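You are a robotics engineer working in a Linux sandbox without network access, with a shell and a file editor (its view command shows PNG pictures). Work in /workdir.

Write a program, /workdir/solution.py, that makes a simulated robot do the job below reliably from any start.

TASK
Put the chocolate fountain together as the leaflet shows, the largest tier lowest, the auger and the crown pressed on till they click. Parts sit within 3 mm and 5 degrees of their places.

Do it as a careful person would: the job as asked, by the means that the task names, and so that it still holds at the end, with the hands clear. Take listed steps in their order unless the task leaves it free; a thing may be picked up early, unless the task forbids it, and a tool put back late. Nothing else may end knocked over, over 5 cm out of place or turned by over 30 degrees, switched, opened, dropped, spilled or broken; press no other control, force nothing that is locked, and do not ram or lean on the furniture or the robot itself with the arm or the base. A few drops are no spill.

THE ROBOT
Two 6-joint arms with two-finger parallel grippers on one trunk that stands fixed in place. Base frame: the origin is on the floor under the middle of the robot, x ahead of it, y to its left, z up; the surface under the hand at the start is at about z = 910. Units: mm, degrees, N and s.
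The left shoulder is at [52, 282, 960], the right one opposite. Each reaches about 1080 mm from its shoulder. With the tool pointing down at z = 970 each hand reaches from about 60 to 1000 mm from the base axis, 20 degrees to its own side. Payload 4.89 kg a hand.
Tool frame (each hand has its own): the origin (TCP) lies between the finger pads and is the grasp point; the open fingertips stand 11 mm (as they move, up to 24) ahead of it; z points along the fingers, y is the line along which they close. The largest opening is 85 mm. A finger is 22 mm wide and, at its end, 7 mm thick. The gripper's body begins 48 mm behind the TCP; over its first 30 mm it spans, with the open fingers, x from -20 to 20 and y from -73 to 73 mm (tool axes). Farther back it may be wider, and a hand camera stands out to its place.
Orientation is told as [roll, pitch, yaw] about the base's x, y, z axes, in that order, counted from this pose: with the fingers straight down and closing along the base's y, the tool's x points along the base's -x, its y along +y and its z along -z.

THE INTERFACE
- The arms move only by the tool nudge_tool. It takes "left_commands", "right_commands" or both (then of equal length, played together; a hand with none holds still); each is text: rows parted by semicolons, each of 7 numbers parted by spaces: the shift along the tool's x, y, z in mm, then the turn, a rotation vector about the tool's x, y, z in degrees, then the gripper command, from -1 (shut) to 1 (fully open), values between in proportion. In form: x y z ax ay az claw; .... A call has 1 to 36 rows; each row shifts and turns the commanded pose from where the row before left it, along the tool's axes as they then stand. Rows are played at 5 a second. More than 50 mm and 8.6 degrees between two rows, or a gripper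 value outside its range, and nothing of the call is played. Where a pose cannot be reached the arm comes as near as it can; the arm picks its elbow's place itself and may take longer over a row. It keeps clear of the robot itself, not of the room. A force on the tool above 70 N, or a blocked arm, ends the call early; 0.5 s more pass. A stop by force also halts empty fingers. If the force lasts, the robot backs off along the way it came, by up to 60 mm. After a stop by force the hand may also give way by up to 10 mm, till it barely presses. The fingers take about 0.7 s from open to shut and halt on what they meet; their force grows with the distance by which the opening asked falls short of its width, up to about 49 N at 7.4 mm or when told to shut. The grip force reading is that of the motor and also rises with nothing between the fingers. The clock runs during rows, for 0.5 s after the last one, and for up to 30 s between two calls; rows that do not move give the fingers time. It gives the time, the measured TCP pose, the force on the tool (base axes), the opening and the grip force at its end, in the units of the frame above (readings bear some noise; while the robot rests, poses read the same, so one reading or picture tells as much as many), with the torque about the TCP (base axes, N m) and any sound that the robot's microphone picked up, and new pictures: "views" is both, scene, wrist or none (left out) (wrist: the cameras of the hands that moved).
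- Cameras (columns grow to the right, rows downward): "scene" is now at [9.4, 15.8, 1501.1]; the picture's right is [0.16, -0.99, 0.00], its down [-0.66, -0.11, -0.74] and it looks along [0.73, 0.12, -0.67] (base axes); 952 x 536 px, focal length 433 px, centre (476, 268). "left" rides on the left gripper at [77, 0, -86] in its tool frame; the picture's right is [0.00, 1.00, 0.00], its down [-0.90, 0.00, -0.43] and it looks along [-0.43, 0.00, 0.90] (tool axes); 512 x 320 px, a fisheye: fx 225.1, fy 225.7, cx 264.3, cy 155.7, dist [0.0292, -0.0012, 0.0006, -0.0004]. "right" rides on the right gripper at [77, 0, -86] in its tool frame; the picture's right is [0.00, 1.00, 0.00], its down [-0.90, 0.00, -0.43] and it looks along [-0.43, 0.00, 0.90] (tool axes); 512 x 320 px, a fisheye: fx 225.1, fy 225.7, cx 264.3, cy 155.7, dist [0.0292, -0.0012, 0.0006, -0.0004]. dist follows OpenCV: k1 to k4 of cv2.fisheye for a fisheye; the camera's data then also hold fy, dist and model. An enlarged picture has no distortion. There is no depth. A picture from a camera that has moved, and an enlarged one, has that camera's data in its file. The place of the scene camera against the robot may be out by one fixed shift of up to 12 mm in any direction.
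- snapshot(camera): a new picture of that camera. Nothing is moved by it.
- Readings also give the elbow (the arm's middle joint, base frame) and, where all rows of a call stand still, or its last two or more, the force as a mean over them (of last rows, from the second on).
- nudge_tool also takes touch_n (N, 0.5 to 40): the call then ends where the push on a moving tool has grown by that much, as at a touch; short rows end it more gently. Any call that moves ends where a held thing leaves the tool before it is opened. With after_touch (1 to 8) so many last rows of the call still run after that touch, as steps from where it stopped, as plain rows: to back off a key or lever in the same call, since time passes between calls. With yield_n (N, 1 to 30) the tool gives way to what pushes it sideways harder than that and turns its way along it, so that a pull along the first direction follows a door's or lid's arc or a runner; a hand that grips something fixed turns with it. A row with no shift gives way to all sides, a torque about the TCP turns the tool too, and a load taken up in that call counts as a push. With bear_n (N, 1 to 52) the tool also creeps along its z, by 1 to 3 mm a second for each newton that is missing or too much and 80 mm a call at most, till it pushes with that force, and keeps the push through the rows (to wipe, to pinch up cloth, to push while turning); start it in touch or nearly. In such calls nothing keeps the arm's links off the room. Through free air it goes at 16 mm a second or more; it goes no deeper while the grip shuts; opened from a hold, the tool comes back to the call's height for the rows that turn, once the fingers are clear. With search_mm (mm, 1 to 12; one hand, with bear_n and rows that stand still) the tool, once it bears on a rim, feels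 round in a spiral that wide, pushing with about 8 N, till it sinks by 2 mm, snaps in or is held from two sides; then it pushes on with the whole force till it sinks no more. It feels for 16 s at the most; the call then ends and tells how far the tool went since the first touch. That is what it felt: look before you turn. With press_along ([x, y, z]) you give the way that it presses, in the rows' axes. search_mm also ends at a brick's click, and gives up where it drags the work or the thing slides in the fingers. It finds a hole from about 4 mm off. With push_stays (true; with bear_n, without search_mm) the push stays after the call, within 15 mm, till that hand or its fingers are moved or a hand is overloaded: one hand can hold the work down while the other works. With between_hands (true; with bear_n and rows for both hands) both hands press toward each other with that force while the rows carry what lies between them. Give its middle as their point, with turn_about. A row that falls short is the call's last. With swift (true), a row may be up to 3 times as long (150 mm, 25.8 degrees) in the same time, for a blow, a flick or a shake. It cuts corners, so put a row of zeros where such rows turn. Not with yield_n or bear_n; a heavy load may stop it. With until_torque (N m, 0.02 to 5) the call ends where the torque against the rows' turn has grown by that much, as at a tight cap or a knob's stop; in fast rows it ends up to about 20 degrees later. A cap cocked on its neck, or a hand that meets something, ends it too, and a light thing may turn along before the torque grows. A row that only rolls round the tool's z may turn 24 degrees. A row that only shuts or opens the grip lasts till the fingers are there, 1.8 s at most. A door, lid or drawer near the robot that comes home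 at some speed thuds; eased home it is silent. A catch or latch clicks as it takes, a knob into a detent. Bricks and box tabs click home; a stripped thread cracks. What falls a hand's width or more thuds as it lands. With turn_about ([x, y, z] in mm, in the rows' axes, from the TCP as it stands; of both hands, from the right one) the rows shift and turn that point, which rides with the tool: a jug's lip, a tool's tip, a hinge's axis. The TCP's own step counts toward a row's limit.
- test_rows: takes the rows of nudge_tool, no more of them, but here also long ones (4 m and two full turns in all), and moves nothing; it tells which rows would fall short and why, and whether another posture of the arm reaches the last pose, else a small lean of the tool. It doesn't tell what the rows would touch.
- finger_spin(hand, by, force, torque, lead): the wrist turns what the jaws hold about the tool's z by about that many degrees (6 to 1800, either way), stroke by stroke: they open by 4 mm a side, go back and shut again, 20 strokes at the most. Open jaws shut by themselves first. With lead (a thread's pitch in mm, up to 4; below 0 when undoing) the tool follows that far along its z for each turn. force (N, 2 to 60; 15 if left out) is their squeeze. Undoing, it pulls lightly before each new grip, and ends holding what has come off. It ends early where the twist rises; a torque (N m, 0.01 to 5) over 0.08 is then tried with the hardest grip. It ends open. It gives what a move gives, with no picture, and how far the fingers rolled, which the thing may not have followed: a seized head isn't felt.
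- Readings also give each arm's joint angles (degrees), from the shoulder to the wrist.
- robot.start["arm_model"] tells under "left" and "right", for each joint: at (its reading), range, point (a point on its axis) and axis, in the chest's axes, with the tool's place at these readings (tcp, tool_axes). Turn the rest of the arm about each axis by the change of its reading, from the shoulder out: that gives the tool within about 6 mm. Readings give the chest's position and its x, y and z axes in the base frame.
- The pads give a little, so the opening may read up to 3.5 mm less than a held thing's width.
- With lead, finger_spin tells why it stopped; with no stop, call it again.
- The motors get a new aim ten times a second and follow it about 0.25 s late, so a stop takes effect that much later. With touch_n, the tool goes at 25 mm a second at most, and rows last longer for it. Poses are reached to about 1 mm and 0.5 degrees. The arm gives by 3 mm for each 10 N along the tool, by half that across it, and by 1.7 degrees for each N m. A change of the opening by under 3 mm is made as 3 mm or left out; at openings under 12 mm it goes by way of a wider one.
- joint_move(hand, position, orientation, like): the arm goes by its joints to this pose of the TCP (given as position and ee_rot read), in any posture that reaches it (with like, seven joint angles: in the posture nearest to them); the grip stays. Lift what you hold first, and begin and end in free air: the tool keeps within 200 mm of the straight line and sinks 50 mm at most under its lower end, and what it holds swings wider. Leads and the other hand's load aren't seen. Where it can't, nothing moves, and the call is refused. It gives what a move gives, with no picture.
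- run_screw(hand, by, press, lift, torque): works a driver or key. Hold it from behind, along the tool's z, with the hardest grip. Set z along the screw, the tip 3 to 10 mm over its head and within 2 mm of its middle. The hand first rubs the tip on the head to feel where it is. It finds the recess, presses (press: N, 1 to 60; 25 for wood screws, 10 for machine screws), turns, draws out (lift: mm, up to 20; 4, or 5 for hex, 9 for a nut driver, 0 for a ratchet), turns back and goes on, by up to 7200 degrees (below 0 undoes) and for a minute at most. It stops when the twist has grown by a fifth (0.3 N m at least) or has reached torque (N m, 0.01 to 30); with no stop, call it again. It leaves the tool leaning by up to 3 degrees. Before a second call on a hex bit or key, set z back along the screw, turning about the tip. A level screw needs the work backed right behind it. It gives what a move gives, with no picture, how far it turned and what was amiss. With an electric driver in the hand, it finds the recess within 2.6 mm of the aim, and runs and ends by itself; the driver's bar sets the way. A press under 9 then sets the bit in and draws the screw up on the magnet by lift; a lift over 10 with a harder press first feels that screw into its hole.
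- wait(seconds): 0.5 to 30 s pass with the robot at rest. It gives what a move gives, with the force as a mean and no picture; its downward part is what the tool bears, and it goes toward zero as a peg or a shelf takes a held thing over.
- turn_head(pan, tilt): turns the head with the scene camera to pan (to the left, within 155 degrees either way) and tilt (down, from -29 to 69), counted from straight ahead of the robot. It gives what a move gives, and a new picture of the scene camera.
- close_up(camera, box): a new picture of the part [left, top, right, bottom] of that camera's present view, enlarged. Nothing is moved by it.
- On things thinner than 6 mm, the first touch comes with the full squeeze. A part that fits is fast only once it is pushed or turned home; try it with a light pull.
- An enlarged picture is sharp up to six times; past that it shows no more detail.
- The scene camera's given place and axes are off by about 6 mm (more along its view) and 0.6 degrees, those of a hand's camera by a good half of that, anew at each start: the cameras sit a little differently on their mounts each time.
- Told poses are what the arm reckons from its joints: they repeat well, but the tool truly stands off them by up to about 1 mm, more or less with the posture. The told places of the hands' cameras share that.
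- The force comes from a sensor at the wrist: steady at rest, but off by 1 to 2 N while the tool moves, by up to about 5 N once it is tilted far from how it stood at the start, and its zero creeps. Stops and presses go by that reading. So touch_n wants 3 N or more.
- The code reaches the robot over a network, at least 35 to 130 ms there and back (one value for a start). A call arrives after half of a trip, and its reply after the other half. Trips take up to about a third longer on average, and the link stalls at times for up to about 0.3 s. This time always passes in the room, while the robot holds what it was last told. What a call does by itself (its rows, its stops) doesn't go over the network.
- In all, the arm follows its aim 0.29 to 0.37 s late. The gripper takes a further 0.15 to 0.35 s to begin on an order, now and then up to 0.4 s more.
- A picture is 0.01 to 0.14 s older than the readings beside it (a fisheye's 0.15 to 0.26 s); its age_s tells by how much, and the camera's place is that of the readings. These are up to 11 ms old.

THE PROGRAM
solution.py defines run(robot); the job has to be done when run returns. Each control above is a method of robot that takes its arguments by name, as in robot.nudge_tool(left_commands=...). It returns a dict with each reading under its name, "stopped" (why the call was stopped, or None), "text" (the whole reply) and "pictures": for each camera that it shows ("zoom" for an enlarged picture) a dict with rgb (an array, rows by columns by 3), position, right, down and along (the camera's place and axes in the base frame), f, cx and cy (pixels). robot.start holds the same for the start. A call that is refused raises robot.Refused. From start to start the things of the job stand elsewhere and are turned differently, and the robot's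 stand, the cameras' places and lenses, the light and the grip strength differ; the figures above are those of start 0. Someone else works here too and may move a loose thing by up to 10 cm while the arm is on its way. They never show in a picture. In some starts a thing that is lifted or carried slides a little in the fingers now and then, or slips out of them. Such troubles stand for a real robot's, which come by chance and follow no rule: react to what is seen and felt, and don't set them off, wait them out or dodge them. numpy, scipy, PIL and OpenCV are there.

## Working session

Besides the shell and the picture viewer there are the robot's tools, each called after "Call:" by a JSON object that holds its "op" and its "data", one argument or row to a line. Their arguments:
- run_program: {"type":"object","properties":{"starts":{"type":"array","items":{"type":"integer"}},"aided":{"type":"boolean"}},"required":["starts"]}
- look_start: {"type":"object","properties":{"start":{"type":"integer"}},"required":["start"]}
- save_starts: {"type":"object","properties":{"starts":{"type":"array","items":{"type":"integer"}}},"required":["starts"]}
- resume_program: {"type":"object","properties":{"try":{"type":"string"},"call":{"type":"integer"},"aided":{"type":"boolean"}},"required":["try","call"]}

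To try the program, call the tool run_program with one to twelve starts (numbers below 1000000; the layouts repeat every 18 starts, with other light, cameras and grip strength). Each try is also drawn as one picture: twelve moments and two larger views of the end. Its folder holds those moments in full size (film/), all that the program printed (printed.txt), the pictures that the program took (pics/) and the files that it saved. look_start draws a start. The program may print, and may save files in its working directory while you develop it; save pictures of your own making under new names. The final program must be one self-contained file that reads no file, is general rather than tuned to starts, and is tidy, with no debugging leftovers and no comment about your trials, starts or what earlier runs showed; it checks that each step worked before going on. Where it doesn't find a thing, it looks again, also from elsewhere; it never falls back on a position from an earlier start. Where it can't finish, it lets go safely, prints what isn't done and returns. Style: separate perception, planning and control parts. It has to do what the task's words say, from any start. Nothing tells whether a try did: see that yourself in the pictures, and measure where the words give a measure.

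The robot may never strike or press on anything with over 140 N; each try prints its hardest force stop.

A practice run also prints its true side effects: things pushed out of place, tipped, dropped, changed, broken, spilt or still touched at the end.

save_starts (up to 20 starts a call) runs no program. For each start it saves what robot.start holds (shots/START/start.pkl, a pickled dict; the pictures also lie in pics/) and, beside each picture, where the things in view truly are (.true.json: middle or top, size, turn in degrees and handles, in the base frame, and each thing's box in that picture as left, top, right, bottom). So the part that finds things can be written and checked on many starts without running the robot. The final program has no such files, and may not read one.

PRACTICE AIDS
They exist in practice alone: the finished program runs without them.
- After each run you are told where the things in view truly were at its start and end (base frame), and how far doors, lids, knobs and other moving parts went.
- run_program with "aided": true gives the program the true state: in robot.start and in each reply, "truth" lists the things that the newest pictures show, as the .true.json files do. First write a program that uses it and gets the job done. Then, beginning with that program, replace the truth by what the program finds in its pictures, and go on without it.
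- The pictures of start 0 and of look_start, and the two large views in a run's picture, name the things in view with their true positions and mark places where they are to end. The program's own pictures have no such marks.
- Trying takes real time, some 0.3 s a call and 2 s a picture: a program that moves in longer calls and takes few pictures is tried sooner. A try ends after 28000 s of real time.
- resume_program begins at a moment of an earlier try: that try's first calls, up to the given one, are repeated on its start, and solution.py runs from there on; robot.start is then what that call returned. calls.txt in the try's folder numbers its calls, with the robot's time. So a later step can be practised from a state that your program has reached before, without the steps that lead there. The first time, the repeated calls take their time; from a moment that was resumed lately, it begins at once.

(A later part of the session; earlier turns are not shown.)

```bash
cd /workdir; sed -n 1,112p solution.py; cat src/20_camera.py
```

```text
"""Assemble the chocolate fountain in the leaflet's order.

Perception finds the parts by fitting their known outlines to camera pictures,
planning chooses grips that the arms can reach and that keep clear of the other
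parts, control moves the arms, and the job at the end ties the three together.
Units are mm, degrees and N, in the robot's base frame.
"""
import functools
import itertools
from dataclasses import dataclass, replace

import cv2
import numpy as np
from scipy.optimize import least_squares
from scipy.sparse.csgraph import dijkstra
from scipy.spatial.distance import cdist
from scipy.spatial.transform import Rotation

COUNTER_Z = 910.0
BOARD_Z = COUNTER_Z + 9.0
BOARD_HALF = np.array([105.0, 290.0])
SCALE_Z = COUNTER_Z + 18.0
SCALE_HALF = np.array([110.0, 85.0])
LEAFLET_HALF_DEPTH = 110.0
LEAFLET_FROM_BASE = 105.0  # the leaflet stands at least so far to the right of the base's axis
UP = np.array([0.0, 0.0, 1.0])


# =============================================================================
# Geometry
# =============================================================================

def unit(v):
    v = np.asarray(v, float)
    return v / np.maximum(np.linalg.norm(v, axis=-1, keepdims=True), 1e-9)


def turn(rotvec):
    """Rotation matrix for a rotation vector in degrees."""
    return Rotation.from_rotvec(np.array(rotvec, float), degrees=True).as_matrix()


def rotvec_of(matrix):
    return Rotation.from_matrix(matrix).as_rotvec(degrees=True)


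def angle_between(a, b):
    return float(np.degrees(np.arccos(np.clip(unit(a) @ unit(b), -1, 1))))


def swing(a, b):
    """The smallest rotation that takes direction a to direction b."""
    axis = np.cross(a, b)
    if np.linalg.norm(axis) < 1e-9:
        axis = np.cross(a, [0.6, 0.8, 0.01])
    return turn(unit(axis) * angle_between(a, b))


@dataclass(frozen=True, eq=False)
class Pose:
    """A rigid frame. A part's frame has its origin in its foot and z up its axis."""
    R: np.ndarray
    p: np.ndarray

    @staticmethod
    def along(foot, axis=UP):
        return Pose(swing(UP, axis), np.array(foot, float))

    @property
    def axis(self):
        return self.R[:, 2]

    @property
    def tilt(self):
        return angle_between(self.axis, UP)

    def __call__(self, points):
        return np.asarray(points, float) @ self.R.T + self.p

    def __matmul__(self, other):
        return Pose(self.R @ other.R, self(other.p))

    def inverse(self):
        return Pose(self.R.T, -self.R.T @ self.p)

    def at(self, height):
        return self.p + height * self.axis

    def moved(self, shift):
        return Pose(self.R, self.p + shift)

    def turned(self, rotation, pivot):
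        return Pose(rotation @ self.R, pivot + rotation @ (self.p - pivot))


IDENTITY = Pose(np.eye(3), np.zeros(3))


def same_pose(a, b, distance, angle):
    return np.linalg.norm(a.p - b.p) < distance and np.linalg.norm(rotvec_of(a.R.T @ b.R)) < angle


def correction(old, new):
    """The smallest motion that takes a round part from one pose to another."""
    rotation = swing(old.axis, new.axis)
    return Pose(rotation, new.p - rotation @ old.p)


# =============================================================================
# The parts, as solids turned about their axes
# =============================================================================



# =============================================================================
# Perception: pictures and calibration
# =============================================================================

class View:
    """A picture with its camera. `mount` corrects the told place of the camera."""

    def __init__(self, camera, picture, mount=IDENTITY):
        self.camera = camera
        self.rgb = np.asarray(picture['rgb'])
        axes = np.column_stack([picture[k] for k in ('right', 'down', 'along')])
        self.told = Pose(Rotation.from_matrix(axes).as_matrix(), np.array(picture['position'], float))
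        self.pose = self.told @ mount
        self.f = np.array([picture['f'], picture.get('fy', picture['f'])], float)
        self.centre = np.array([picture['cx'], picture['cy']], float) - 0.5
        self.dist = picture.get('dist')
        self.size = np.array(self.rgb.shape[1::-1])
        self.cache = {}

    def project(self, points):
        """Pixels of points; those behind the camera land far outside the picture."""
        local = (np.asarray(points, float) - self.pose.p) @ self.pose.R
        if self.dist is None:
            plane = local[..., :2] / np.maximum(local[..., 2:], 1e-3)
        else:
            radius = np.maximum(np.linalg.norm(local[..., :2], axis=-1, keepdims=True), 1e-9)
            theta = np.arctan2(radius, local[..., 2:])
            bent = theta * (1 + sum(k * theta ** (2 * i + 2) for i, k in enumerate(self.dist)))
            plane = local[..., :2] * bent / radius
        return plane * self.f + self.centre

    def shows(self, pixels, margin=0.0):
        return np.all((pixels >= margin) & (pixels <= self.size - 1 - margin), axis=-1)

    def scale_at(self, point):
        """Pixels for each mm at a point."""
        return self.f[0] / max((point - self.pose.p) @ self.pose.axis, 1.0)

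    def plane_texture(self, grid):
        """The fine texture at a grid of points, and where that lies in the picture."""
        pixels = self.project(grid).astype(np.float32)
        grey = cv2.cvtColor(self.rgb, cv2.COLOR_RGB2GRAY).astype(np.float32)
        scale = self.scale_at(grid[grid.shape[0] // 2, grid.shape[1] // 2])
        grey = cv2.GaussianBlur(grey, (0, 0), max(0.5 * scale, 0.4))
        flat = cv2.remap(grey, pixels[..., 0], pixels[..., 1], cv2.INTER_LINEAR)
        texture = cv2.GaussianBlur(flat, (0, 0), 0.8) - cv2.GaussianBlur(flat, (0, 0), 4.0)
        return texture, self.shows(pixels, 8)


def counter_grid(height):
    """Points 1 mm apart on the counter's plane in front of the robot."""
    x, y = np.meshgrid(np.arange(330.0, 1000.0), np.arange(-620.0, 620.0), indexing='ij')
    return np.dstack([x, y, np.full_like(x, height)])


def match_textures(first, second, reach, half=16):
    """Grid places of patches of one counter texture, and of the same patches in another."""
    (texture_a, valid_a), (texture_b, valid_b) = first, second
    wide = half + reach
    matches = []
    for i in range(wide, texture_a.shape[0] - wide, 24):
        for j in range(wide, texture_a.shape[1] - wide, 24):
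            near = np.s_[i - half:i + half + 1, j - half:j + half + 1]
            if not (valid_a[near].all() and valid_b[near].all()) or np.median(np.abs(texture_a[near])) < 2:
                continue
            window = texture_b[i - wide:i + wide + 1, j - wide:j + wide + 1]
            likeness = cv2.matchTemplate(window, texture_a[near], cv2.TM_CCOEFF_NORMED)
            a, b = np.unravel_index(likeness.argmax(), likeness.shape)
            if likeness[a, b] < 0.6 or not (0 < a < 2 * reach and 0 < b < 2 * reach):
                continue
            lines = likeness[a - 1:a + 2, b], likeness[a, b - 1:b + 2]
            bends = [2 * s[1] - s[0] - s[2] for s in lines]
            if min(bends) > 0.04:
                fine = [(s[2] - s[0]) / (2 * bend) for s, bend in zip(lines, bends)]
                matches.append([i, j, i + a - reach + fine[0], j + b - reach + fine[1]])
    return np.array(matches).reshape(-1, 2, 2)


def calibrate(views):
    """Mount corrections, by camera, under which all views agree on the counter's speckle."""
    cameras = sorted({view.camera for view in views})
    spread = {name: [12.0] * 3 + [0.8] * 3 if name == 'scene' else [3.0] * 3 + [0.4] * 3 for name in cameras}
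    prior = np.concatenate([spread[name] for name in cameras] + [[0.5]])

    def mounts(x):
        return {name: Pose(turn(x[6 * k + 3:6 * k + 6]), x[6 * k:6 * k + 3]) for k, name in enumerate(cameras)}

    def gaps(x, pairs):
        mount, height = mounts(x), COUNTER_Z + x[-1]
        result = []
        for pair in pairs:
            hits = []
            for view, rays in pair:
                pose = view.told @ mount[view.camera]
                rays = rays @ pose.R.T
                hits.append(pose.p[:2] + rays[:, :2] * (height - pose.p[2]) / rays[:, 2:])
            result.append(hits[0] - hits[1])
        return result

    def cost(x, pairs, weights):
        return np.concatenate([(g * w[:, None]).ravel() for g, w in zip(gaps(x, pairs), weights)] + [x / prior])

    x = np.zeros(len(prior))
    for reach, tolerances in ((40, (20, 8, 3, 1.5)), (4, (1.0, 0.6))):
        grid = counter_grid(COUNTER_Z + x[-1])
        for view in views:
            view.pose = view.told @ mounts(x)[view.camera]
        textures = [view.plane_texture(grid) for view in views]
        pairs = []
        for a, b in itertools.combinations(range(len(views)), 2):
            matches = match_textures(textures[a], textures[b], reach)
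            if len(matches) >= 6:
                points = grid[0, 0] + np.dstack([matches, np.zeros((len(matches), 2))])
                pairs.append([(views[k], (points[:, n] - views[k].pose.p) @ views[k].pose.R)
                              for n, k in enumerate((a, b))])
        if not pairs:
            break
        for tolerance in tolerances:
            weights = [8 / np.sqrt(len(g) + 20) / (1 + (g ** 2).sum(1) / tolerance ** 2) for g in gaps(x, pairs)]
            x = least_squares(cost, x, args=(pairs, weights), x_scale=prior, max_nfev=5).x
    for view in views:
        view.pose = view.told @ mounts(x)[view.camera]
    return mounts(x)


def join_tiles(tiles):
    """One picture from enlarged pictures that share their camera's place and axes."""
    f = tiles[0]['f']
    lows = np.array([[-t['cx'], -t['cy']] for t in tiles]) * [[f / t['f']] for t in tiles]
    origin = lows.min(0)
    size = tuple(int(v) for v in lows.max(0) - origin + tiles[0]['rgb'].shape[1::-1])
    whole = np.zeros((size[1], size[0], 3), np.uint8)
    for tile, low in zip(tiles, lows):
        placing = np.column_stack([np.eye(2) * f / tile['f'], low - origin])
        cv2.warpAffine(np.asarray(tile['rgb']), placing, size, whole, cv2.INTER_CUBIC, cv2.BORDER_TRANSPARENT)
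    return dict(tiles[0], rgb=whole, cx=-origin[0], cy=-origin[1])
```

Call:
{"op": "run_program", "data": {
  "starts": [4026,4027,4028,4029,4030,4031,4032,4033,4034,4035,4036,4037],
  "aided": false
}}

```text
start 4026: the program ran to its end; ended at 740 s after 327 calls; force stops 0; side effects: none; picture: runs/052_start4026/film.png
truly, at the start (base frame, mm): fountain motor base middle [603.0, -416.0, 960.0], turned 166.0 degrees; fountain bowl middle [624.0, -218.0, 941.0], turned 98.0 degrees; fountain tower middle [659.0, -87.0, 1009.0], turned 72.0 degrees; large tier middle [516.0, -40.0, 934.0], turned 93.0 degrees; medium tier middle [536.0, 103.0, 934.0], turned -90.0 degrees; small tier middle [498.0, 266.0, 932.0], turned 135.0 degrees; auger guide middle [637.0, 112.0, 928.0], turned -68.0 degrees; auger middle [654.0, 45.0, 1006.0], turned -90.0 degrees; fountain crown middle [659.0, 224.0, 938.0], turned 115.0 degrees; fountain parts board middle [584.0, -15.0, 922.0], turned -90.0 degrees; orange half middle [770.0, -404.0, 940.0], turned 90.0 degrees; kitchen scale tare button middle [764.0, -185.0, 929.0], slid to -0.0 (shut 0.0, open 2.0); cream jug middle [810.0, 92.0, 960.0], turned 150.0 degrees; orange half middle [782.0, -487.0, 940.0], turned 90.0 degrees
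truly, at the end (base frame, mm): fountain motor base middle [603.0, -416.0, 960.0], turned 166.0 degrees; fountain bowl middle [601.0, -421.0, 1002.0], turned 104.0 degrees; fountain tower middle [601.0, -421.0, 1074.0], turned 57.0 degrees; large tier middle [601.0, -421.0, 1055.0], turned 112.0 degrees; medium tier middle [600.0, -421.0, 1091.0], turned -135.0 degrees; small tier middle [601.0, -421.0, 1125.0], turned 47.0 degrees; auger guide middle [601.0, -420.0, 1166.0], turned -99.0 degrees; auger middle [602.0, -420.0, 1085.0], turned -115.0 degrees; fountain crown middle [601.0, -420.0, 1171.0], turned 74.0 degrees
truly, parts that move: kitchen scale tare button slides from 0 (shut) to 2 (open) mm: -0 at the start, -0 to -0 on the way, -0 at the end; mixing left drawer slides from 0 (shut) to 355 (open) mm: 0 at the start, 0 to 0 on the way, 0 at the end; baking top drawer slides from 0 (shut) to 355 (open) mm: 0 at the start, 0 to 0 on the way, 0 at the end; baking second drawer slides from 0 (shut) to 355 (open) mm: 0 at the start, 0 to 0 on the way, 0 at the end; grounds drawer slides from 0 (shut) to 80 (open) mm: 0 at the start, 0 to 0 on the way, 0 at the end
large tier, attempt 1: the large tier slipped from the fingers
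large tier, attempt 2: the large tier slipped from the fingers
The fountain is put together.

start 4027: the program ran to its end; ended at 713 s after 299 calls; force stops 0; side effects: none; picture: runs/052_start4027/film.png
truly, at the start (base frame, mm): fountain motor base middle [662.0, -342.0, 960.0], turned -85.0 degrees; fountain bowl middle [573.0, -131.0, 941.0], turned -172.0 degrees; fountain tower middle [859.0, -25.0, 950.0], turned 88.0 degrees; large tier middle [586.0, 39.0, 934.0], turned -92.0 degrees; medium tier middle [581.0, 215.0, 934.0], turned -90.0 degrees; small tier middle [565.0, 337.0, 934.0], turned 10.0 degrees; auger guide middle [678.0, 157.0, 928.0], turned 86.0 degrees; auger middle [699.0, 116.0, 1006.0], turned -92.0 degrees; fountain crown middle [724.0, 339.0, 938.0], turned 90.0 degrees; fountain parts board middle [626.0, 59.0, 922.0], turned -92.0 degrees; kitchen scale tare button middle [814.0, -135.0, 929.0], slid to -0.0 (shut 0.0, open 2.0); orange half middle [820.0, -354.0, 940.0], turned 90.0 degrees; bean cup middle [827.0, 340.0, 948.0], turned -180.0 degrees; cream jug middle [860.0, 142.0, 960.0], turned 150.0 degrees
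truly, at the end (base frame, mm): fountain motor base middle [662.0, -342.0, 960.0], turned -85.0 degrees; fountain bowl middle [666.0, -342.0, 1002.0], turned 165.0 degrees; fountain tower middle [665.0, -342.0, 1074.0], turned 16.0 degrees; large tier middle [665.0, -343.0, 1055.0], turned -123.0 degrees; medium tier middle [665.0, -343.0, 1091.0], turned -135.0 degrees; small tier middle [665.0, -342.0, 1125.0], turned -40.0 degrees; auger guide middle [666.0, -342.0, 1166.0], turned -20.0 degrees; auger middle [666.0, -342.0, 1085.0], turned -124.0 degrees; fountain crown middle [665.0, -342.0, 1171.0], turned 45.0 degrees; leaflet middle [634.0, -673.0, 1043.0], turned -92.0 degrees
truly, parts that move: kitchen scale tare button slides from 0 (shut) to 2 (open) mm: -0 at the start, -0 to -0 on the way, -0 at the end; mill crank turns from 0 (shut) to 360 (open) degrees: 0 at the start, 0 to 0 on the way, 0 at the end; mixing left drawer slides from 0 (shut) to 355 (open) mm: 0 at the start, 0 to 0 on the way, 0 at the end; baking top drawer slides from 0 (shut) to 355 (open) mm: 0 at the start, 0 to 0 on the way, 0 at the end; baking second drawer slides from 0 (shut) to 355 (open) mm: 0 at the start, 0 to 0 on the way, 0 at the end; grounds drawer slides from 0 (shut) to 80 (open) mm: 0 at the start, 0 to 0 on the way, 0 at the end
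The fountain is put together.

start 4028: the program ran to its end; ended at 643 s after 273 calls; force stops 0; side effects: none; picture: runs/052_start4028/film.png
truly, at the start (base frame, mm): fountain motor base middle [533.0, -282.0, 960.0], turned 88.0 degrees; fountain bowl middle [567.0, -68.0, 941.0], turned -100.0 degrees; fountain tower middle [593.0, 100.0, 1009.0], turned -90.0 degrees; large tier middle [483.0, 107.0, 934.0], turned -90.0 degrees; medium tier middle [448.0, 251.0, 934.0], turned 111.0 degrees; small tier middle [445.0, 389.0, 934.0], turned 148.0 degrees; auger guide middle [594.0, 244.0, 928.0], turned -108.0 degrees; auger middle [592.0, 190.0, 1006.0], turned -90.0 degrees; fountain crown middle [602.0, 333.0, 938.0], turned -132.0 degrees; fountain parts board middle [523.0, 129.0, 922.0], turned -90.0 degrees; cream jug middle [760.0, 192.0, 960.0], turned 150.0 degrees; bean cup middle [727.0, 390.0, 948.0], turned -180.0 degrees; kitchen scale tare button middle [714.0, -85.0, 929.0], slid to -0.0 (shut 0.0, open 2.0); orange half middle [720.0, -304.0, 940.0], turned 90.0 degrees
truly, at the end (base frame, mm): fountain motor base middle [532.0, -282.0, 960.0], turned 88.0 degrees; fountain bowl middle [528.0, -282.0, 1002.0], turned -115.0 degrees; fountain tower middle [528.0, -282.0, 1074.0], turned -120.0 degrees; large tier middle [528.0, -282.0, 1055.0], turned -164.0 degrees; medium tier middle [528.0, -282.0, 1091.0], turned 51.0 degrees; small tier middle [528.0, -283.0, 1125.0], turned 94.0 degrees; auger guide middle [528.0, -283.0, 1166.0], turned -168.0 degrees; auger middle [528.0, -282.0, 1085.0], turned -142.0 degrees; fountain crown middle [528.0, -282.0, 1171.0], turned -176.0 degrees; leaflet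 middle [539.0, -646.0, 1043.0], turned -89.0 degrees
truly, parts that move: kitchen scale tare button slides from 0 (shut) to 2 (open) mm: -0 at the start, -0 to -0 on the way, -0 at the end; baking top drawer slides from 0 (shut) to 355 (open) mm: 0 at the start, 0 to 0 on the way, 0 at the end; mixing left drawer slides from 0 (shut) to 355 (open) mm: 0 at the start, 0 to 0 on the way, 0 at the end; press arm turns from -62 (shut) to 0 (open) degrees: -61.8 at the start, -61.8 to -61.8 on the way, -61.8 at the end; baking second drawer slides from 0 (shut) to 355 (open) mm: 0 at the start, 0 to 0 on the way, 0 at the end; grounds drawer slides from 0 (shut) to 80 (open) mm: 0 at the start, 0 to 0 on the way, 0 at the end
The fountain is put together.

start 4029: the program ran to its end; ended at 799 s after 312 calls; force stops 0; side effects: none; picture: runs/052_start4029/film.png
truly, at the start (base frame, mm): fountain motor base middle [501.0, -349.0, 960.0], turned 11.0 degrees; fountain bowl middle [521.0, -148.0, 941.0], turned -89.0 degrees; fountain tower middle [588.0, 54.0, 1009.0], turned 108.0 degrees; large tier middle [479.0, 24.0, 934.0], turned -89.0 degrees; medium tier middle [469.0, 164.0, 934.0], turned -89.0 degrees; small tier middle [469.0, 328.0, 934.0], turned 139.0 degrees; auger guide middle [642.0, 221.0, 924.0], turned -88.0 degrees; auger middle [588.0, 108.0, 1006.0], turned -89.0 degrees; fountain crown middle [597.0, 325.0, 938.0], turned 135.0 degrees; fountain parts board middle [519.0, 47.0, 922.0], turned -89.0 degrees; orange half middle [720.0, -354.0, 940.0], turned 90.0 degrees; kitchen scale tare button middle [714.0, -135.0, 929.0], slid to -0.0 (shut 0.0, open 2.0); orange half middle [732.0, -437.0, 940.0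], turned 90.0 degrees; serving board middle [730.0, -437.0, 916.0], turned 90.0 degrees; dessert spoon middle [789.0, -222.0, 914.0], turned 178.0 degrees; cream jug middle [760.0, 142.0, 960.0], turned 150.0 degrees
truly, at the end (base frame, mm): fountain motor base middle [501.0, -349.0, 960.0], turned 11.0 degrees; fountain bowl middle [500.0, -345.0, 1002.0], turned -99.0 degrees; fountain tower middle [500.0, -345.0, 1074.0], turned 76.0 degrees; large tier middle [500.0, -345.0, 1055.0], turned -75.0 degrees; medium tier middle [500.0, -344.0, 1091.0], turned -59.0 degrees; small tier middle [500.0, -345.0, 1125.0], turned 78.0 degrees; auger guide middle [500.0, -345.0, 1166.0], turned -104.0 degrees; auger middle [501.0, -345.0, 1085.0], turned -176.0 degrees; fountain crown middle [500.0, -345.0, 1171.0], turned 88.0 degrees; leaflet middle [542.0, -692.0, 1043.0], turned -88.0 degrees
truly, parts that move: kitchen scale tare button slides from 0 (shut) to 2 (open) mm: -0 at the start, -0 to -0 on the way, -0 at the end; baking top drawer slides from 0 (shut) to 355 (open) mm: 0 at the start, 0 to 0 on the way, 0 at the end; mill crank turns from 0 (shut) to 360 (open) degrees: 0 at the start, 0 to 0 on the way, 0 at the end; press arm turns from -62 (shut) to 0 (open) degrees: -61.8 at the start, -61.8 to -61.8 on the way, -61.8 at the end; mixing left drawer slides from 0 (shut) to 355 (open) mm: 0 at the start, 0 to 0 on the way, 0 at the end; baking second drawer slides from 0 (shut) to 355 (open) mm: 0 at the start, 0 to 0 on the way, 0 at the end; grounds drawer slides from 0 (shut) to 80 (open) mm: 0 at the start, 0 to 0 on the way, 0 at the end
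The fountain is put together.

start 4030: the program ran to its end; ended at 701 s after 290 calls; force stops 0; side effects: none; picture: runs/052_start4030/film.png
truly, at the start (base frame, mm): fountain motor base middle [536.0, -387.0, 960.0], turned 92.0 degrees; fountain bowl middle [540.0, -144.0, 941.0], turned -88.0 degrees; fountain tower middle [596.0, -27.0, 1009.0], turned 5.0 degrees; large tier middle [452.0, 29.0, 934.0], turned 177.0 degrees; medium tier middle [478.0, 166.0, 934.0], turned -88.0 degrees; small tier middle [465.0, 322.0, 934.0], turned 179.0 degrees; auger guide middle [601.0, 159.0, 928.0], turned 122.0 degrees; auger middle [599.0, 114.0, 1006.0], turned -88.0 degrees; fountain crown middle [609.0, 326.0, 938.0], turned -10.0 degrees; fountain parts board middle [531.0, 51.0, 922.0], turned -88.0 degrees
truly, at the end (base frame, mm): fountain motor base middle [536.0, -387.0, 960.0], turned 92.0 degrees; fountain bowl middle [531.0, -387.0, 1002.0], turned -103.0 degrees; fountain tower middle [531.0, -387.0, 1074.0], turned -25.0 degrees; large tier middle [531.0, -386.0, 1055.0], turned 177.0 degrees; medium tier middle [531.0, -387.0, 1091.0], turned -162.0 degrees; small tier middle [531.0, -387.0, 1125.0], turned 125.0 degrees; auger guide middle [531.0, -387.0, 1166.0], turned 76.0 degrees; auger middle [531.0, -387.0, 1085.0], turned -121.0 degrees; fountain crown middle [531.0, -387.0, 1171.0], turned -49.0 degrees; leaflet middle [525.0, -726.0, 1043.0], turned -92.0 degrees
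truly, parts that move: baking top drawer slides from 0 (shut) to 355 (open) mm: 0 at the start, 0 to 0 on the way, 0 at the end; mill crank turns from 0 (shut) to 360 (open) degrees: 0 at the start, 0 to 0 on the way, 0 at the end; kitchen scale tare button slides from 0 (shut) to 2 (open) mm: -0 at the start, -0 to -0 on the way, -0 at the end; press arm turns from -62 (shut) to 0 (open) degrees: -61.8 at the start, -61.8 to -61.8 on the way, -61.8 at the end; mixing left drawer slides from 0 (shut) to 355 (open) mm: 0 at the start, 0 to 0 on the way, 0 at the end; baking second drawer slides from 0 (shut) to 355 (open) mm: 0 at the start, 0 to 0 on the way, 0 at the end; grounds drawer slides from 0 (shut) to 80 (open) mm: 0 at the start, 0 to 0 on the way, 0 at the end
guide, attempt 1: the grip on the guide is not as planned
The fountain is put together.

start 4031: the program ran to its end; ended at 745 s after 295 calls; force stops 0; side effects: none; picture: runs/052_start4031/film.png
truly, at the start (base frame, mm): fountain motor base middle [673.0, -281.0, 960.0], turned -85.0 degrees; fountain bowl middle [701.0, -66.0, 941.0], turned 46.0 degrees; fountain tower middle [762.0, 138.0, 1009.0], turned -16.0 degrees; large tier middle [625.0, 130.0, 934.0], turned -5.0 degrees; medium tier middle [623.0, 258.0, 934.0], turned -89.0 degrees; small tier middle [627.0, 394.0, 934.0], turned 93.0 degrees; auger guide middle [719.0, 310.0, 928.0], turned -57.0 degrees; auger middle [742.0, 201.0, 1006.0], turned -89.0 degrees; fountain crown middle [726.0, 445.0, 934.0], turned 17.0 degrees; fountain parts board middle [673.0, 140.0, 922.0], turned -89.0 degrees
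truly, at the end (base frame, mm): fountain motor base middle [673.0, -281.0, 960.0], turned -85.0 degrees; fountain bowl middle [677.0, -281.0, 1002.0], turned 32.0 degrees; fountain tower middle [677.0, -281.0, 1074.0], turned -45.0 degrees; large tier middle [677.0, -281.0, 1055.0], turned -35.0 degrees; medium tier middle [677.0, -281.0, 1091.0], turned -149.0 degrees; small tier middle [677.0, -281.0, 1125.0], turned 44.0 degrees; auger guide middle [677.0, -281.0, 1166.0], turned -102.0 degrees; auger middle [677.0, -281.0, 1085.0], turned -93.0 degrees; fountain crown middle [677.0, -281.0, 1171.0], turned -124.0 degrees; leaflet middle [682.0, -637.0, 1043.0], turned -89.0 degrees
truly, parts that move: kitchen scale tare button slides from 0 (shut) to 2 (open) mm: -0 at the start, -0 to -0 on the way, -0 at the end; mixing left drawer slides from 0 (shut) to 355 (open) mm: 0 at the start, 0 to 0 on the way, 0 at the end; baking top drawer slides from 0 (shut) to 355 (open) mm: 0 at the start, 0 to 0 on the way, 0 at the end; baking second drawer slides from 0 (shut) to 355 (open) mm: 0 at the start, 0 to 0 on the way, 0 at the end; mill crank turns from 0 (shut) to 360 (open) degrees: 0 at the start, 0 to 0 on the way, 0 at the end; grounds drawer slides from 0 (shut) to 80 (open) mm: 0 at the start, 0 to 0 on the way, 0 at the end
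The fountain is put together.

start 4032: the program ran to its end; ended at 746 s after 302 calls; force stops 0; side effects: none; picture: runs/052_start4032/film.png
truly, at the start (base frame, mm): fountain motor base middle [603.0, -236.0, 960.0], turned -90.0 degrees; fountain bowl middle [546.0, -29.0, 941.0], turned -174.0 degrees; fountain tower middle [654.0, 155.0, 1009.0], turned -90.0 degrees; large tier middle [544.0, 163.0, 934.0], turned -90.0 degrees; medium tier middle [512.0, 347.0, 934.0], turned 61.0 degrees; small tier middle [523.0, 485.0, 932.0], turned 147.0 degrees; auger guide middle [703.0, 58.0, 922.0], turned 54.0 degrees; auger middle [654.0, 245.0, 1006.0], turned -90.0 degrees; fountain crown middle [656.0, 317.0, 938.0], turned -34.0 degrees; fountain parts board middle [584.0, 185.0, 922.0], turned -90.0 degrees; cream jug middle [810.0, 292.0, 960.0], turned 150.0 degrees; kitchen scale tare button middle [764.0, 15.0, 929.0], slid to -0.0 (shut 0.0, open 2.0); bean cup middle [777.0, 490.0, 948.0], turned -180.0 degrees; baking top drawer middle [639.0, 260.0, 764.0], slid to 0.0 (shut 0.0, open 355.0); kitchen scale middle [850.0, 70.0, 919.0], turned -90.0 degrees
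truly, at the end (base frame, mm): fountain motor base middle [603.0, -236.0, 960.0], turned -90.0 degrees; fountain bowl middle [607.0, -237.0, 1002.0], turned 156.0 degrees; fountain tower middle [608.0, -236.0, 1074.0], turned -120.0 degrees; large tier middle [608.0, -237.0, 1055.0], turned -139.0 degrees; medium tier middle [608.0, -236.0, 1091.0], turned 1.0 degrees; small tier middle [608.0, -237.0, 1125.0], turned 88.0 degrees; auger guide middle [607.0, -237.0, 1166.0], turned 76.0 degrees; auger middle [607.0, -236.0, 1085.0], turned -145.0 degrees; fountain crown middle [608.0, -236.0, 1171.0], turned -79.0 degrees; leaflet middle [593.0, -553.0, 1043.0], turned -91.0 degrees
truly, parts that move: kitchen scale tare button slides from 0 (shut) to 2 (open) mm: -0 at the start, -0 to -0 on the way, -0 at the end; baking top drawer slides from 0 (shut) to 355 (open) mm: 0 at the start, 0 to 0 on the way, 0 at the end; mixing left drawer slides from 0 (shut) to 355 (open) mm: 0 at the start, 0 to 0 on the way, 0 at the end; baking second drawer slides from 0 (shut) to 355 (open) mm: 0 at the start, 0 to 0 on the way, 0 at the end
crown, attempt 1: the crown is not where it was
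The fountain is put together.

start 4033: the program ran to its end; ended at 702 s after 294 calls; force stops 0; side effects: none; picture: runs/052_start4033/film.png
truly, at the start (base frame, mm): fountain motor base middle [504.0, -374.0, 960.0], turned -93.0 degrees; fountain bowl middle [557.0, -175.0, 941.0], turned -63.0 degrees; fountain tower middle [758.0, -37.0, 949.0], turned -93.0 degrees; large tier middle [493.0, 16.0, 934.0], turned -91.0 degrees; medium tier middle [488.0, 156.0, 934.0], turned -91.0 degrees; small tier middle [484.0, 273.0, 934.0], turned -91.0 degrees; auger guide middle [608.0, 149.0, 928.0], turned 65.0 degrees; auger middle [605.0, 96.0, 1006.0], turned -91.0 degrees; fountain crown middle [582.0, 311.0, 938.0], turned 101.0 degrees; fountain parts board middle [533.0, 37.0, 922.0], turned -91.0 degrees; cream jug middle [760.0, 142.0, 960.0], turned 150.0 degrees; bean cup middle [727.0, 340.0, 948.0], turned -180.0 degrees; baking top drawer middle [589.0, 110.0, 764.0], slid to 0.0 (shut 0.0, open 355.0)
truly, at the end (base frame, mm): fountain motor base middle [504.0, -374.0, 960.0], turned -93.0 degrees; fountain bowl middle [508.0, -375.0, 1002.0], turned -71.0 degrees; fountain tower middle [507.0, -375.0, 1074.0], turned -165.0 degrees; large tier middle [508.0, -375.0, 1055.0], turned -76.0 degrees; medium tier middle [507.0, -375.0, 1091.0], turned -61.0 degrees; small tier middle [507.0, -375.0, 1125.0], turned -149.0 degrees; auger guide middle [508.0, -375.0, 1166.0], turned 5.0 degrees; auger middle [508.0, -374.0, 1085.0], turned -118.0 degrees; fountain crown middle [507.0, -375.0, 1171.0], turned 61.0 degrees; leaflet middle [529.0, -681.0, 1043.0], turned -88.0 degrees
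truly, parts that move: baking top drawer slides from 0 (shut) to 355 (open) mm: 0 at the start, 0 to 0 on the way, 0 at the end; kitchen scale tare button slides from 0 (shut) to 2 (open) mm: -0 at the start, -0 to -0 on the way, -0 at the end; press arm turns from -62 (shut) to 0 (open) degrees: -61.8 at the start, -61.8 to -61.8 on the way, -61.8 at the end; mixing left drawer slides from 0 (shut) to 355 (open) mm: 0 at the start, 0 to 0 on the way, 0 at the end; baking second drawer slides from 0 (shut) to 355 (open) mm: 0 at the start, 0 to 0 on the way, 0 at the end; grounds drawer slides from 0 (shut) to 80 (open) mm: 0 at the start, 0 to 0 on the way, 0 at the end
The fountain is put together.

start 4034: the program ran to its end; ended at 715 s after 297 calls; force stops 0; side effects: none; picture: runs/052_start4034/film.png
truly, at the start (base frame, mm): fountain motor base middle [644.0, -227.0, 960.0], turned -93.0 degrees; fountain bowl middle [688.0, -36.0, 941.0], turned -90.0 degrees; fountain tower middle [757.0, 130.0, 1009.0], turned -90.0 degrees; large tier middle [647.0, 137.0, 934.0], turned -90.0 degrees; medium tier middle [638.0, 277.0, 934.0], turned -90.0 degrees; small tier middle [585.0, 440.0, 931.0], turned 145.0 degrees; auger guide middle [759.0, 270.0, 928.0], turned -169.0 degrees; auger middle [757.0, 220.0, 1006.0], turned -90.0 degrees; fountain crown middle [719.0, 413.0, 938.0], turned 61.0 degrees; fountain parts board middle [687.0, 159.0, 922.0], turned -90.0 degrees
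truly, at the end (base frame, mm): fountain motor base middle [644.0, -227.0, 960.0], turned -93.0 degrees; fountain bowl middle [647.0, -227.0, 1002.0], turned -104.0 degrees; fountain tower middle [647.0, -227.0, 1074.0], turned -117.0 degrees; large tier middle [647.0, -228.0, 1055.0], turned -123.0 degrees; medium tier middle [647.0, -228.0, 1091.0], turned -134.0 degrees; small tier middle [647.0, -227.0, 1125.0], turned 84.0 degrees; auger guide middle [647.0, -227.0, 1166.0], turned 133.0 degrees; auger middle [648.0, -227.0, 1085.0], turned -90.0 degrees; fountain crown middle [647.0, -227.0, 1171.0], turned 1.0 degrees; leaflet middle [684.0, -554.0, 1043.0], turned -92.0 degrees
truly, parts that move: kitchen scale tare button slides from 0 (shut) to 2 (open) mm: -0 at the start, -0 to -0 on the way, -0 at the end; mixing left drawer slides from 0 (shut) to 355 (open) mm: 0 at the start, 0 to 0 on the way, 0 at the end; baking top drawer slides from 0 (shut) to 355 (open) mm: 0 at the start, 0 to 0 on the way, 0 at the end; baking second drawer slides from 0 (shut) to 355 (open) mm: 0 at the start, 0 to 0 on the way, 0 at the end; mill crank turns from 0 (shut) to 360 (open) degrees: 0 at the start, 0 to 0 on the way, 0 at the end
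The fountain is put together.

start 4035: the program ran to its end; ended at 734 s after 293 calls; force stops 0; side effects: none; picture: runs/052_start4035/film.png
truly, at the start (base frame, mm): fountain motor base middle [503.0, -278.0, 960.0], turned 2.0 degrees; fountain bowl middle [508.0, -99.0, 941.0], turned 176.0 degrees; fountain tower middle [742.0, 29.0, 949.0], turned 87.0 degrees; large tier middle [454.0, 94.0, 934.0], turned -15.0 degrees; medium tier middle [474.0, 239.0, 934.0], turned -90.0 degrees; small tier middle [418.0, 400.0, 931.0], turned 135.0 degrees; auger guide middle [625.0, 130.0, 928.0], turned 101.0 degrees; auger middle [592.0, 181.0, 1006.0], turned -90.0 degrees; fountain crown middle [576.0, 390.0, 938.0], turned 12.0 degrees; fountain parts board middle [523.0, 121.0, 922.0], turned -90.0 degrees; orange half middle [720.0, -254.0, 940.0], turned 90.0 degrees; cream jug middle [760.0, 242.0, 960.0], turned 150.0 degrees
truly, at the end (base frame, mm): fountain motor base middle [503.0, -278.0, 960.0], turned 2.0 degrees; fountain bowl middle [503.0, -274.0, 1002.0], turned 158.0 degrees; fountain tower middle [503.0, -274.0, 1074.0], turned 166.0 degrees; large tier middle [503.0, -274.0, 1055.0], turned 2.0 degrees; medium tier middle [503.0, -274.0, 1091.0], turned -151.0 degrees; small tier middle [503.0, -274.0, 1125.0], turned 47.0 degrees; auger guide middle [503.0, -274.0, 1166.0], turned 26.0 degrees; auger middle [503.0, -274.0, 1085.0], turned -140.0 degrees; fountain crown middle [503.0, -274.0, 1171.0], turned -33.0 degrees; leaflet middle [533.0, -617.0, 1043.0], turned -87.0 degrees
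truly, parts that move: baking top drawer slides from 0 (shut) to 355 (open) mm: 0 at the start, 0 to 0 on the way, 0 at the end; mill crank turns from 0 (shut) to 360 (open) degrees: 0 at the start, 0 to 0 on the way, 0 at the end; kitchen scale tare button slides from 0 (shut) to 2 (open) mm: -0 at the start, -0 to -0 on the way, -0 at the end; mixing left drawer slides from 0 (shut) to 355 (open) mm: 0 at the start, 0 to 0 on the way, 0 at the end; press arm turns from -62 (shut) to 0 (open) degrees: -61.8 at the start, -61.8 to -61.8 on the way, -61.8 at the end; baking second drawer slides from 0 (shut) to 355 (open) mm: 0 at the start, 0 to 0 on the way, 0 at the end
The fountain is put together.

start 4036: the program ran to its end; ended at 670 s after 294 calls; force stops 0; side effects: none; picture: runs/052_start4036/film.png
truly, at the start (base frame, mm): fountain motor base middle [587.0, -269.0, 960.0], turned -90.0 degrees; fountain bowl middle [577.0, -54.0, 941.0], turned -91.0 degrees; fountain tower middle [651.0, 110.0, 1009.0], turned -91.0 degrees; large tier middle [503.0, 115.0, 934.0], turned -78.0 degrees; medium tier middle [537.0, 261.0, 934.0], turned -91.0 degrees; small tier middle [537.0, 430.0, 934.0], turned -42.0 degrees; auger guide middle [664.0, 263.0, 928.0], turned 94.0 degrees; auger middle [653.0, 200.0, 1006.0], turned -91.0 degrees; fountain crown middle [666.0, 380.0, 938.0], turned -72.0 degrees; fountain parts board middle [582.0, 141.0, 922.0], turned -91.0 degrees
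truly, at the end (base frame, mm): fountain motor base middle [587.0, -269.0, 960.0], turned -90.0 degrees; fountain bowl middle [591.0, -269.0, 1002.0], turned -122.0 degrees; fountain tower middle [592.0, -269.0, 1074.0], turned -121.0 degrees; large tier middle [592.0, -269.0, 1055.0], turned -125.0 degrees; medium tier middle [592.0, -269.0, 1091.0], turned -137.0 degrees; small tier middle [592.0, -269.0, 1125.0], turned -105.0 degrees; auger guide middle [592.0, -269.0, 1166.0], turned 53.0 degrees; auger middle [591.0, -269.0, 1085.0], turned -156.0 degrees; fountain crown middle [592.0, -269.0, 1171.0], turned -129.0 degrees; leaflet middle [564.0, -603.0, 1043.0], turned -90.0 degrees
truly, parts that move: baking top drawer slides from 0 (shut) to 355 (open) mm: 0 at the start, 0 to 0 on the way, 0 at the end; mill crank turns from 0 (shut) to 360 (open) degrees: 0 at the start, 0 to 0 on the way, 0 at the end; kitchen scale tare button slides from 0 (shut) to 2 (open) mm: -0 at the start, -0 to -0 on the way, -0 at the end; mixing left drawer slides from 0 (shut) to 355 (open) mm: 0 at the start, 0 to 0 on the way, 0 at the end; press arm turns from -62 (shut) to 0 (open) degrees: -61.8 at the start, -61.8 to -61.8 on the way, -61.8 at the end; baking second drawer slides from 0 (shut) to 355 (open) mm: 0 at the start, 0 to 0 on the way, 0 at the end; grounds drawer slides from 0 (shut) to 80 (open) mm: 0 at the start, 0 to 0 on the way, 0 at the end
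The fountain is put together.

start 4037: the program ran to its end; ended at 695 s after 300 calls; force stops 0; side effects: none; picture: runs/052_start4037/film.png
truly, at the start (base frame, mm): fountain motor base middle [510.0, -374.0, 960.0], turned -92.0 degrees; fountain bowl middle [503.0, -169.0, 941.0], turned -3.0 degrees; fountain tower middle [631.0, -84.0, 1009.0], turned -26.0 degrees; large tier middle [502.0, 35.0, 934.0], turned -89.0 degrees; medium tier middle [492.0, 175.0, 934.0], turned -89.0 degrees; small tier middle [471.0, 314.0, 934.0], turned -165.0 degrees; auger guide middle [588.0, 207.0, 928.0], turned -18.0 degrees; auger middle [611.0, 119.0, 1006.0], turned -89.0 degrees; fountain crown middle [612.0, 303.0, 938.0], turned 73.0 degrees; fountain parts board middle [541.0, 58.0, 922.0], turned -89.0 degrees; kitchen scale tare button middle [714.0, -135.0, 929.0], slid to -0.0 (shut 0.0, open 2.0); orange half middle [720.0, -354.0, 940.0], turned 90.0 degrees; dessert spoon middle [789.0, -222.0, 914.0], turned 178.0 degrees; orange half middle [732.0, -437.0, 940.0], turned 90.0 degrees; kitchen scale middle [800.0, -80.0, 919.0], turned -90.0 degrees; cream jug middle [760.0, 142.0, 960.0], turned 150.0 degrees
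truly, at the end (base frame, mm): fountain motor base middle [510.0, -374.0, 960.0], turned -92.0 degrees; fountain bowl middle [514.0, -374.0, 1002.0], turned -17.0 degrees; fountain tower middle [514.0, -374.0, 1074.0], turned -44.0 degrees; large tier middle [513.0, -374.0, 1055.0], turned -77.0 degrees; medium tier middle [514.0, -374.0, 1091.0], turned -82.0 degrees; small tier middle [514.0, -374.0, 1125.0], turned 123.0 degrees; auger guide middle [514.0, -374.0, 1166.0], turned -62.0 degrees; auger middle [514.0, -374.0, 1085.0], turned -104.0 degrees; fountain crown middle [514.0, -374.0, 1171.0], turned 23.0 degrees; leaflet middle [522.0, -709.0, 1043.0], turned -87.0 degrees
truly, parts that move: kitchen scale tare button slides from 0 (shut) to 2 (open) mm: -0 at the start, -0 to -0 on the way, -0 at the end; baking top drawer slides from 0 (shut) to 355 (open) mm: 0 at the start, 0 to 0 on the way, 0 at the end; press arm turns from -62 (shut) to 0 (open) degrees: -61.8 at the start, -61.8 to -61.8 on the way, -61.8 at the end; mixing left drawer slides from 0 (shut) to 355 (open) mm: 0 at the start, 0 to 0 on the way, 0 at the end; baking second drawer slides from 0 (shut) to 355 (open) mm: 0 at the start, 0 to 0 on the way, 0 at the end; grounds drawer slides from 0 (shut) to 80 (open) mm: 0 at the start, 0 to 0 on the way, 0 at the end
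medium tier, attempt 1: the medium tier slipped from the fingers
The fountain is put together.
```

```bash
cd /workdir; for d in runs/052_*; do cmp -s solution.py $d/solution.py && echo -n "same " || echo -n "DIFF "; echo "$d: $(tr '\n' '|' < $d/printed.txt)"; done; awk 'length>120' solution.py | wc -l; grep -n -E "say\(|note\(|#dev|_JOB|truth|open\(|pickle" solution.py; grep -n "#" solution.py | grep -v -E "# ={5}|# ---" | cut -c1-150; ls runs/052_start4030/film
python3 - <<'E'
from PIL import Image
import glob
ims=[Image.open(sorted(glob.glob(d+'/film/*.png'))[-1]).convert('RGB') for d in sorted(glob.glob('/workdir/runs/052_*'))]
w,h=ims[0].size;W=480;H=int(h*W/w)
o=Image.new('RGB',(W*4,H*3))
for k,i in enumerate(ims): o.paste(i.resize((W,H)),(k%4*W,k//4*H))
o.save('/workdir/pics/ends052.png')
E
```

```text
same runs/052_start4026: large tier, attempt 1: the large tier slipped from the fingers|large tier, attempt 2: the large tier slipped from the fingers|The fountain is put together.|
same runs/052_start4027: The fountain is put together.|
same runs/052_start4028: The fountain is put together.|
same runs/052_start4029: The fountain is put together.|
same runs/052_start4030: guide, attempt 1: the grip on the guide is not as planned|The fountain is put together.|
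same runs/052_start4031: The fountain is put together.|
same runs/052_start4032: crown, attempt 1: the crown is not where it was|The fountain is put together.|
same runs/052_start4033: The fountain is put together.|
same runs/052_start4034: The fountain is put together.|
same runs/052_start4035: The fountain is put together.|
same runs/052_start4036: The fountain is put together.|
same runs/052_start4037: medium tier, attempt 1: the medium tier slipped from the fingers|The fountain is put together.|
0
25:LEAFLET_FROM_BASE = 105.0  # the leaflet stands at least so far to the right of the base's axis
30:# Geometry
110:# The parts, as solids turned about their axes
363:# The robot's own shape
461:# Perception: pictures and calibration
599:# Perception: fitting a part's outline to the edges in pictures
602:SEEN = 0.25  # the least match of a part that is really there
603:SURE = 0.33  # a match that other things' edges do not give by chance
827:# Perception: searching a picture for a part
1090:# Planning: the leaflet's steps and the ways to hold each part
1147:TIER_RIM = Band(7.5, 0, (74, 44))  # pinched across its thickness, where a tier's collar is out of reach
1229:# Planning: room to move
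1445:# Planning: grips
1635:# Control
1668:    give = np.array([0.2, 0.2, 0.42])  # mm for each N, in the tool's axes
1831:# Looking: keeping the knowledge of the counter true
2058:# Handling the parts
2123:        if arm.load.pinched:  # the tier leans on the lower finger, and slides off once that points down
2237:# The job
00_0s.png
01_21s.png
02_48s.png
03_101s.png
04_132s.png
05_173s.png
06_227s.png
07_286s.png
08_363s.png
09_462s.png
10_574s.png
11_701s.png
```

View /workdir/runs/052_start4026/film.png

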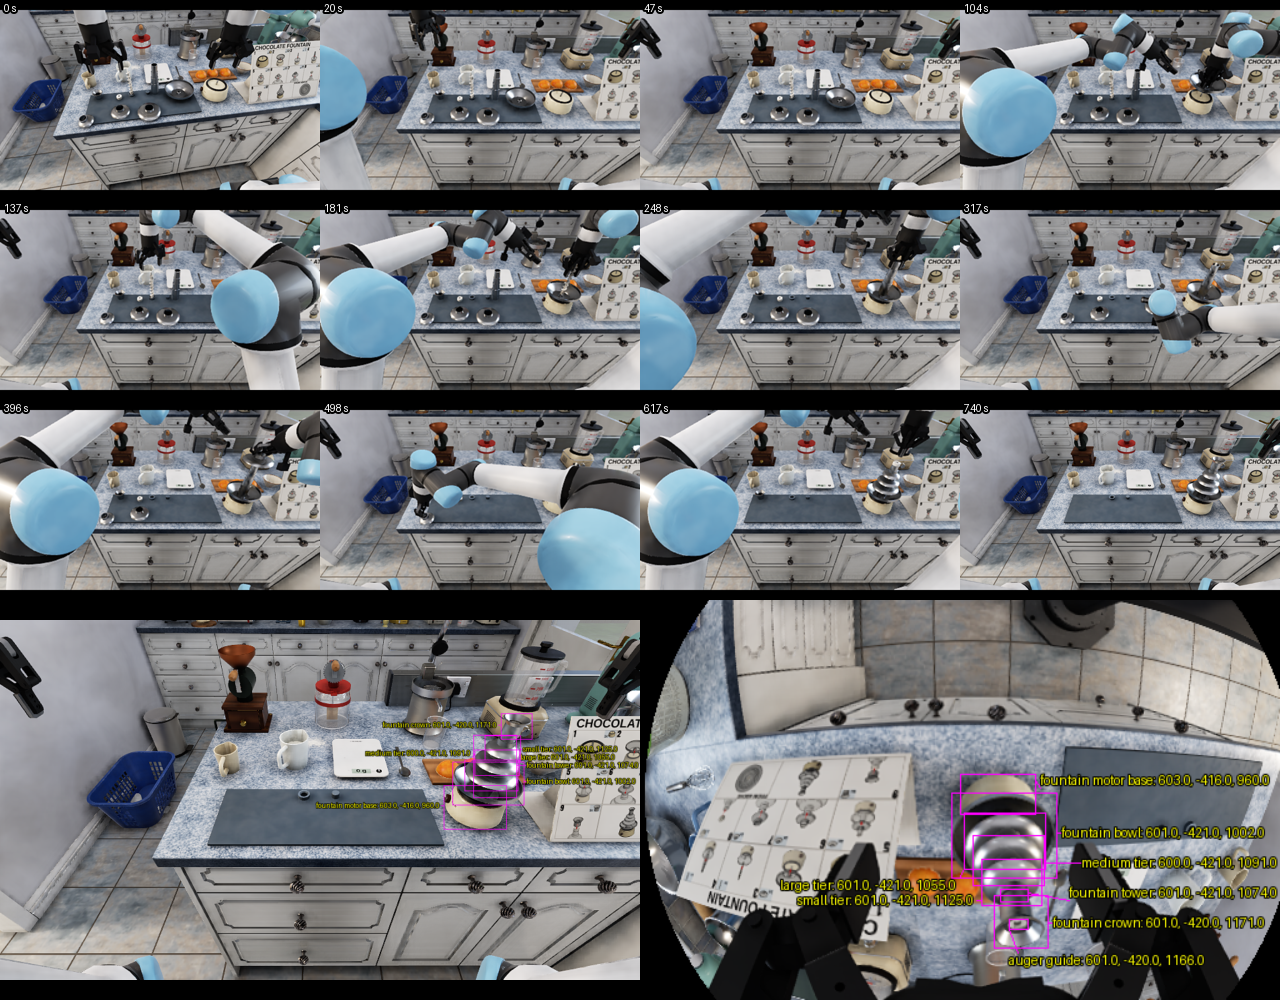

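View /workdir/pics/ends052.png

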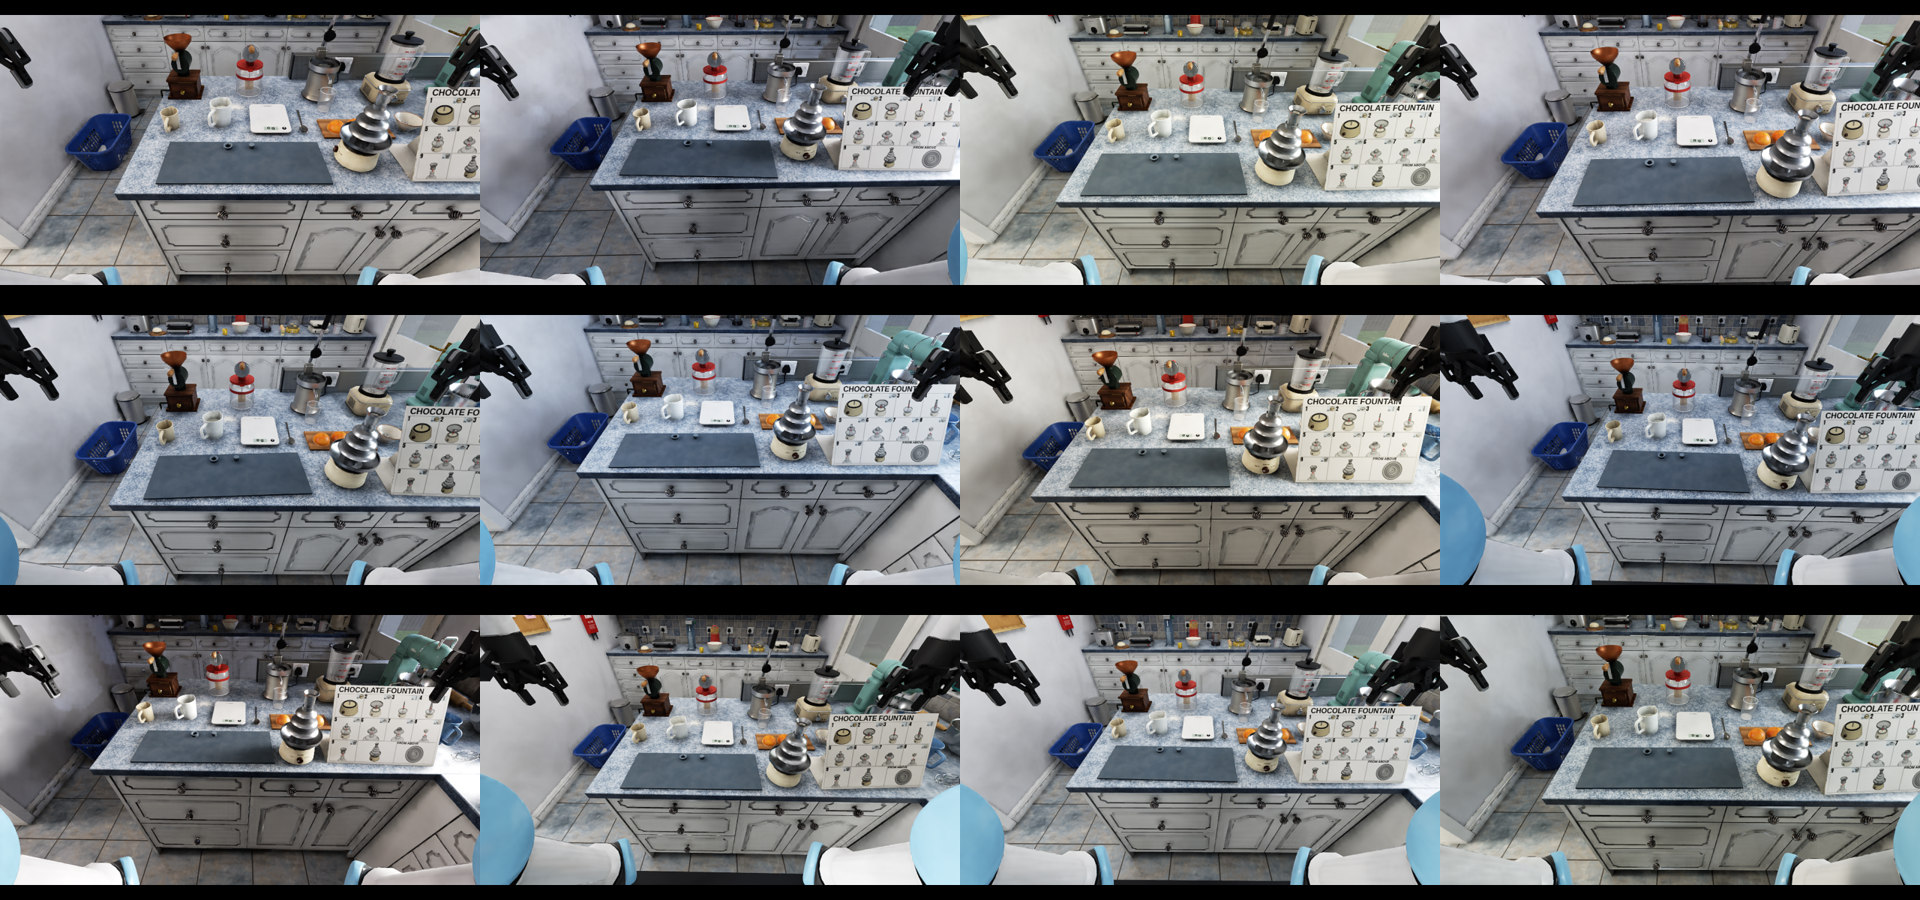

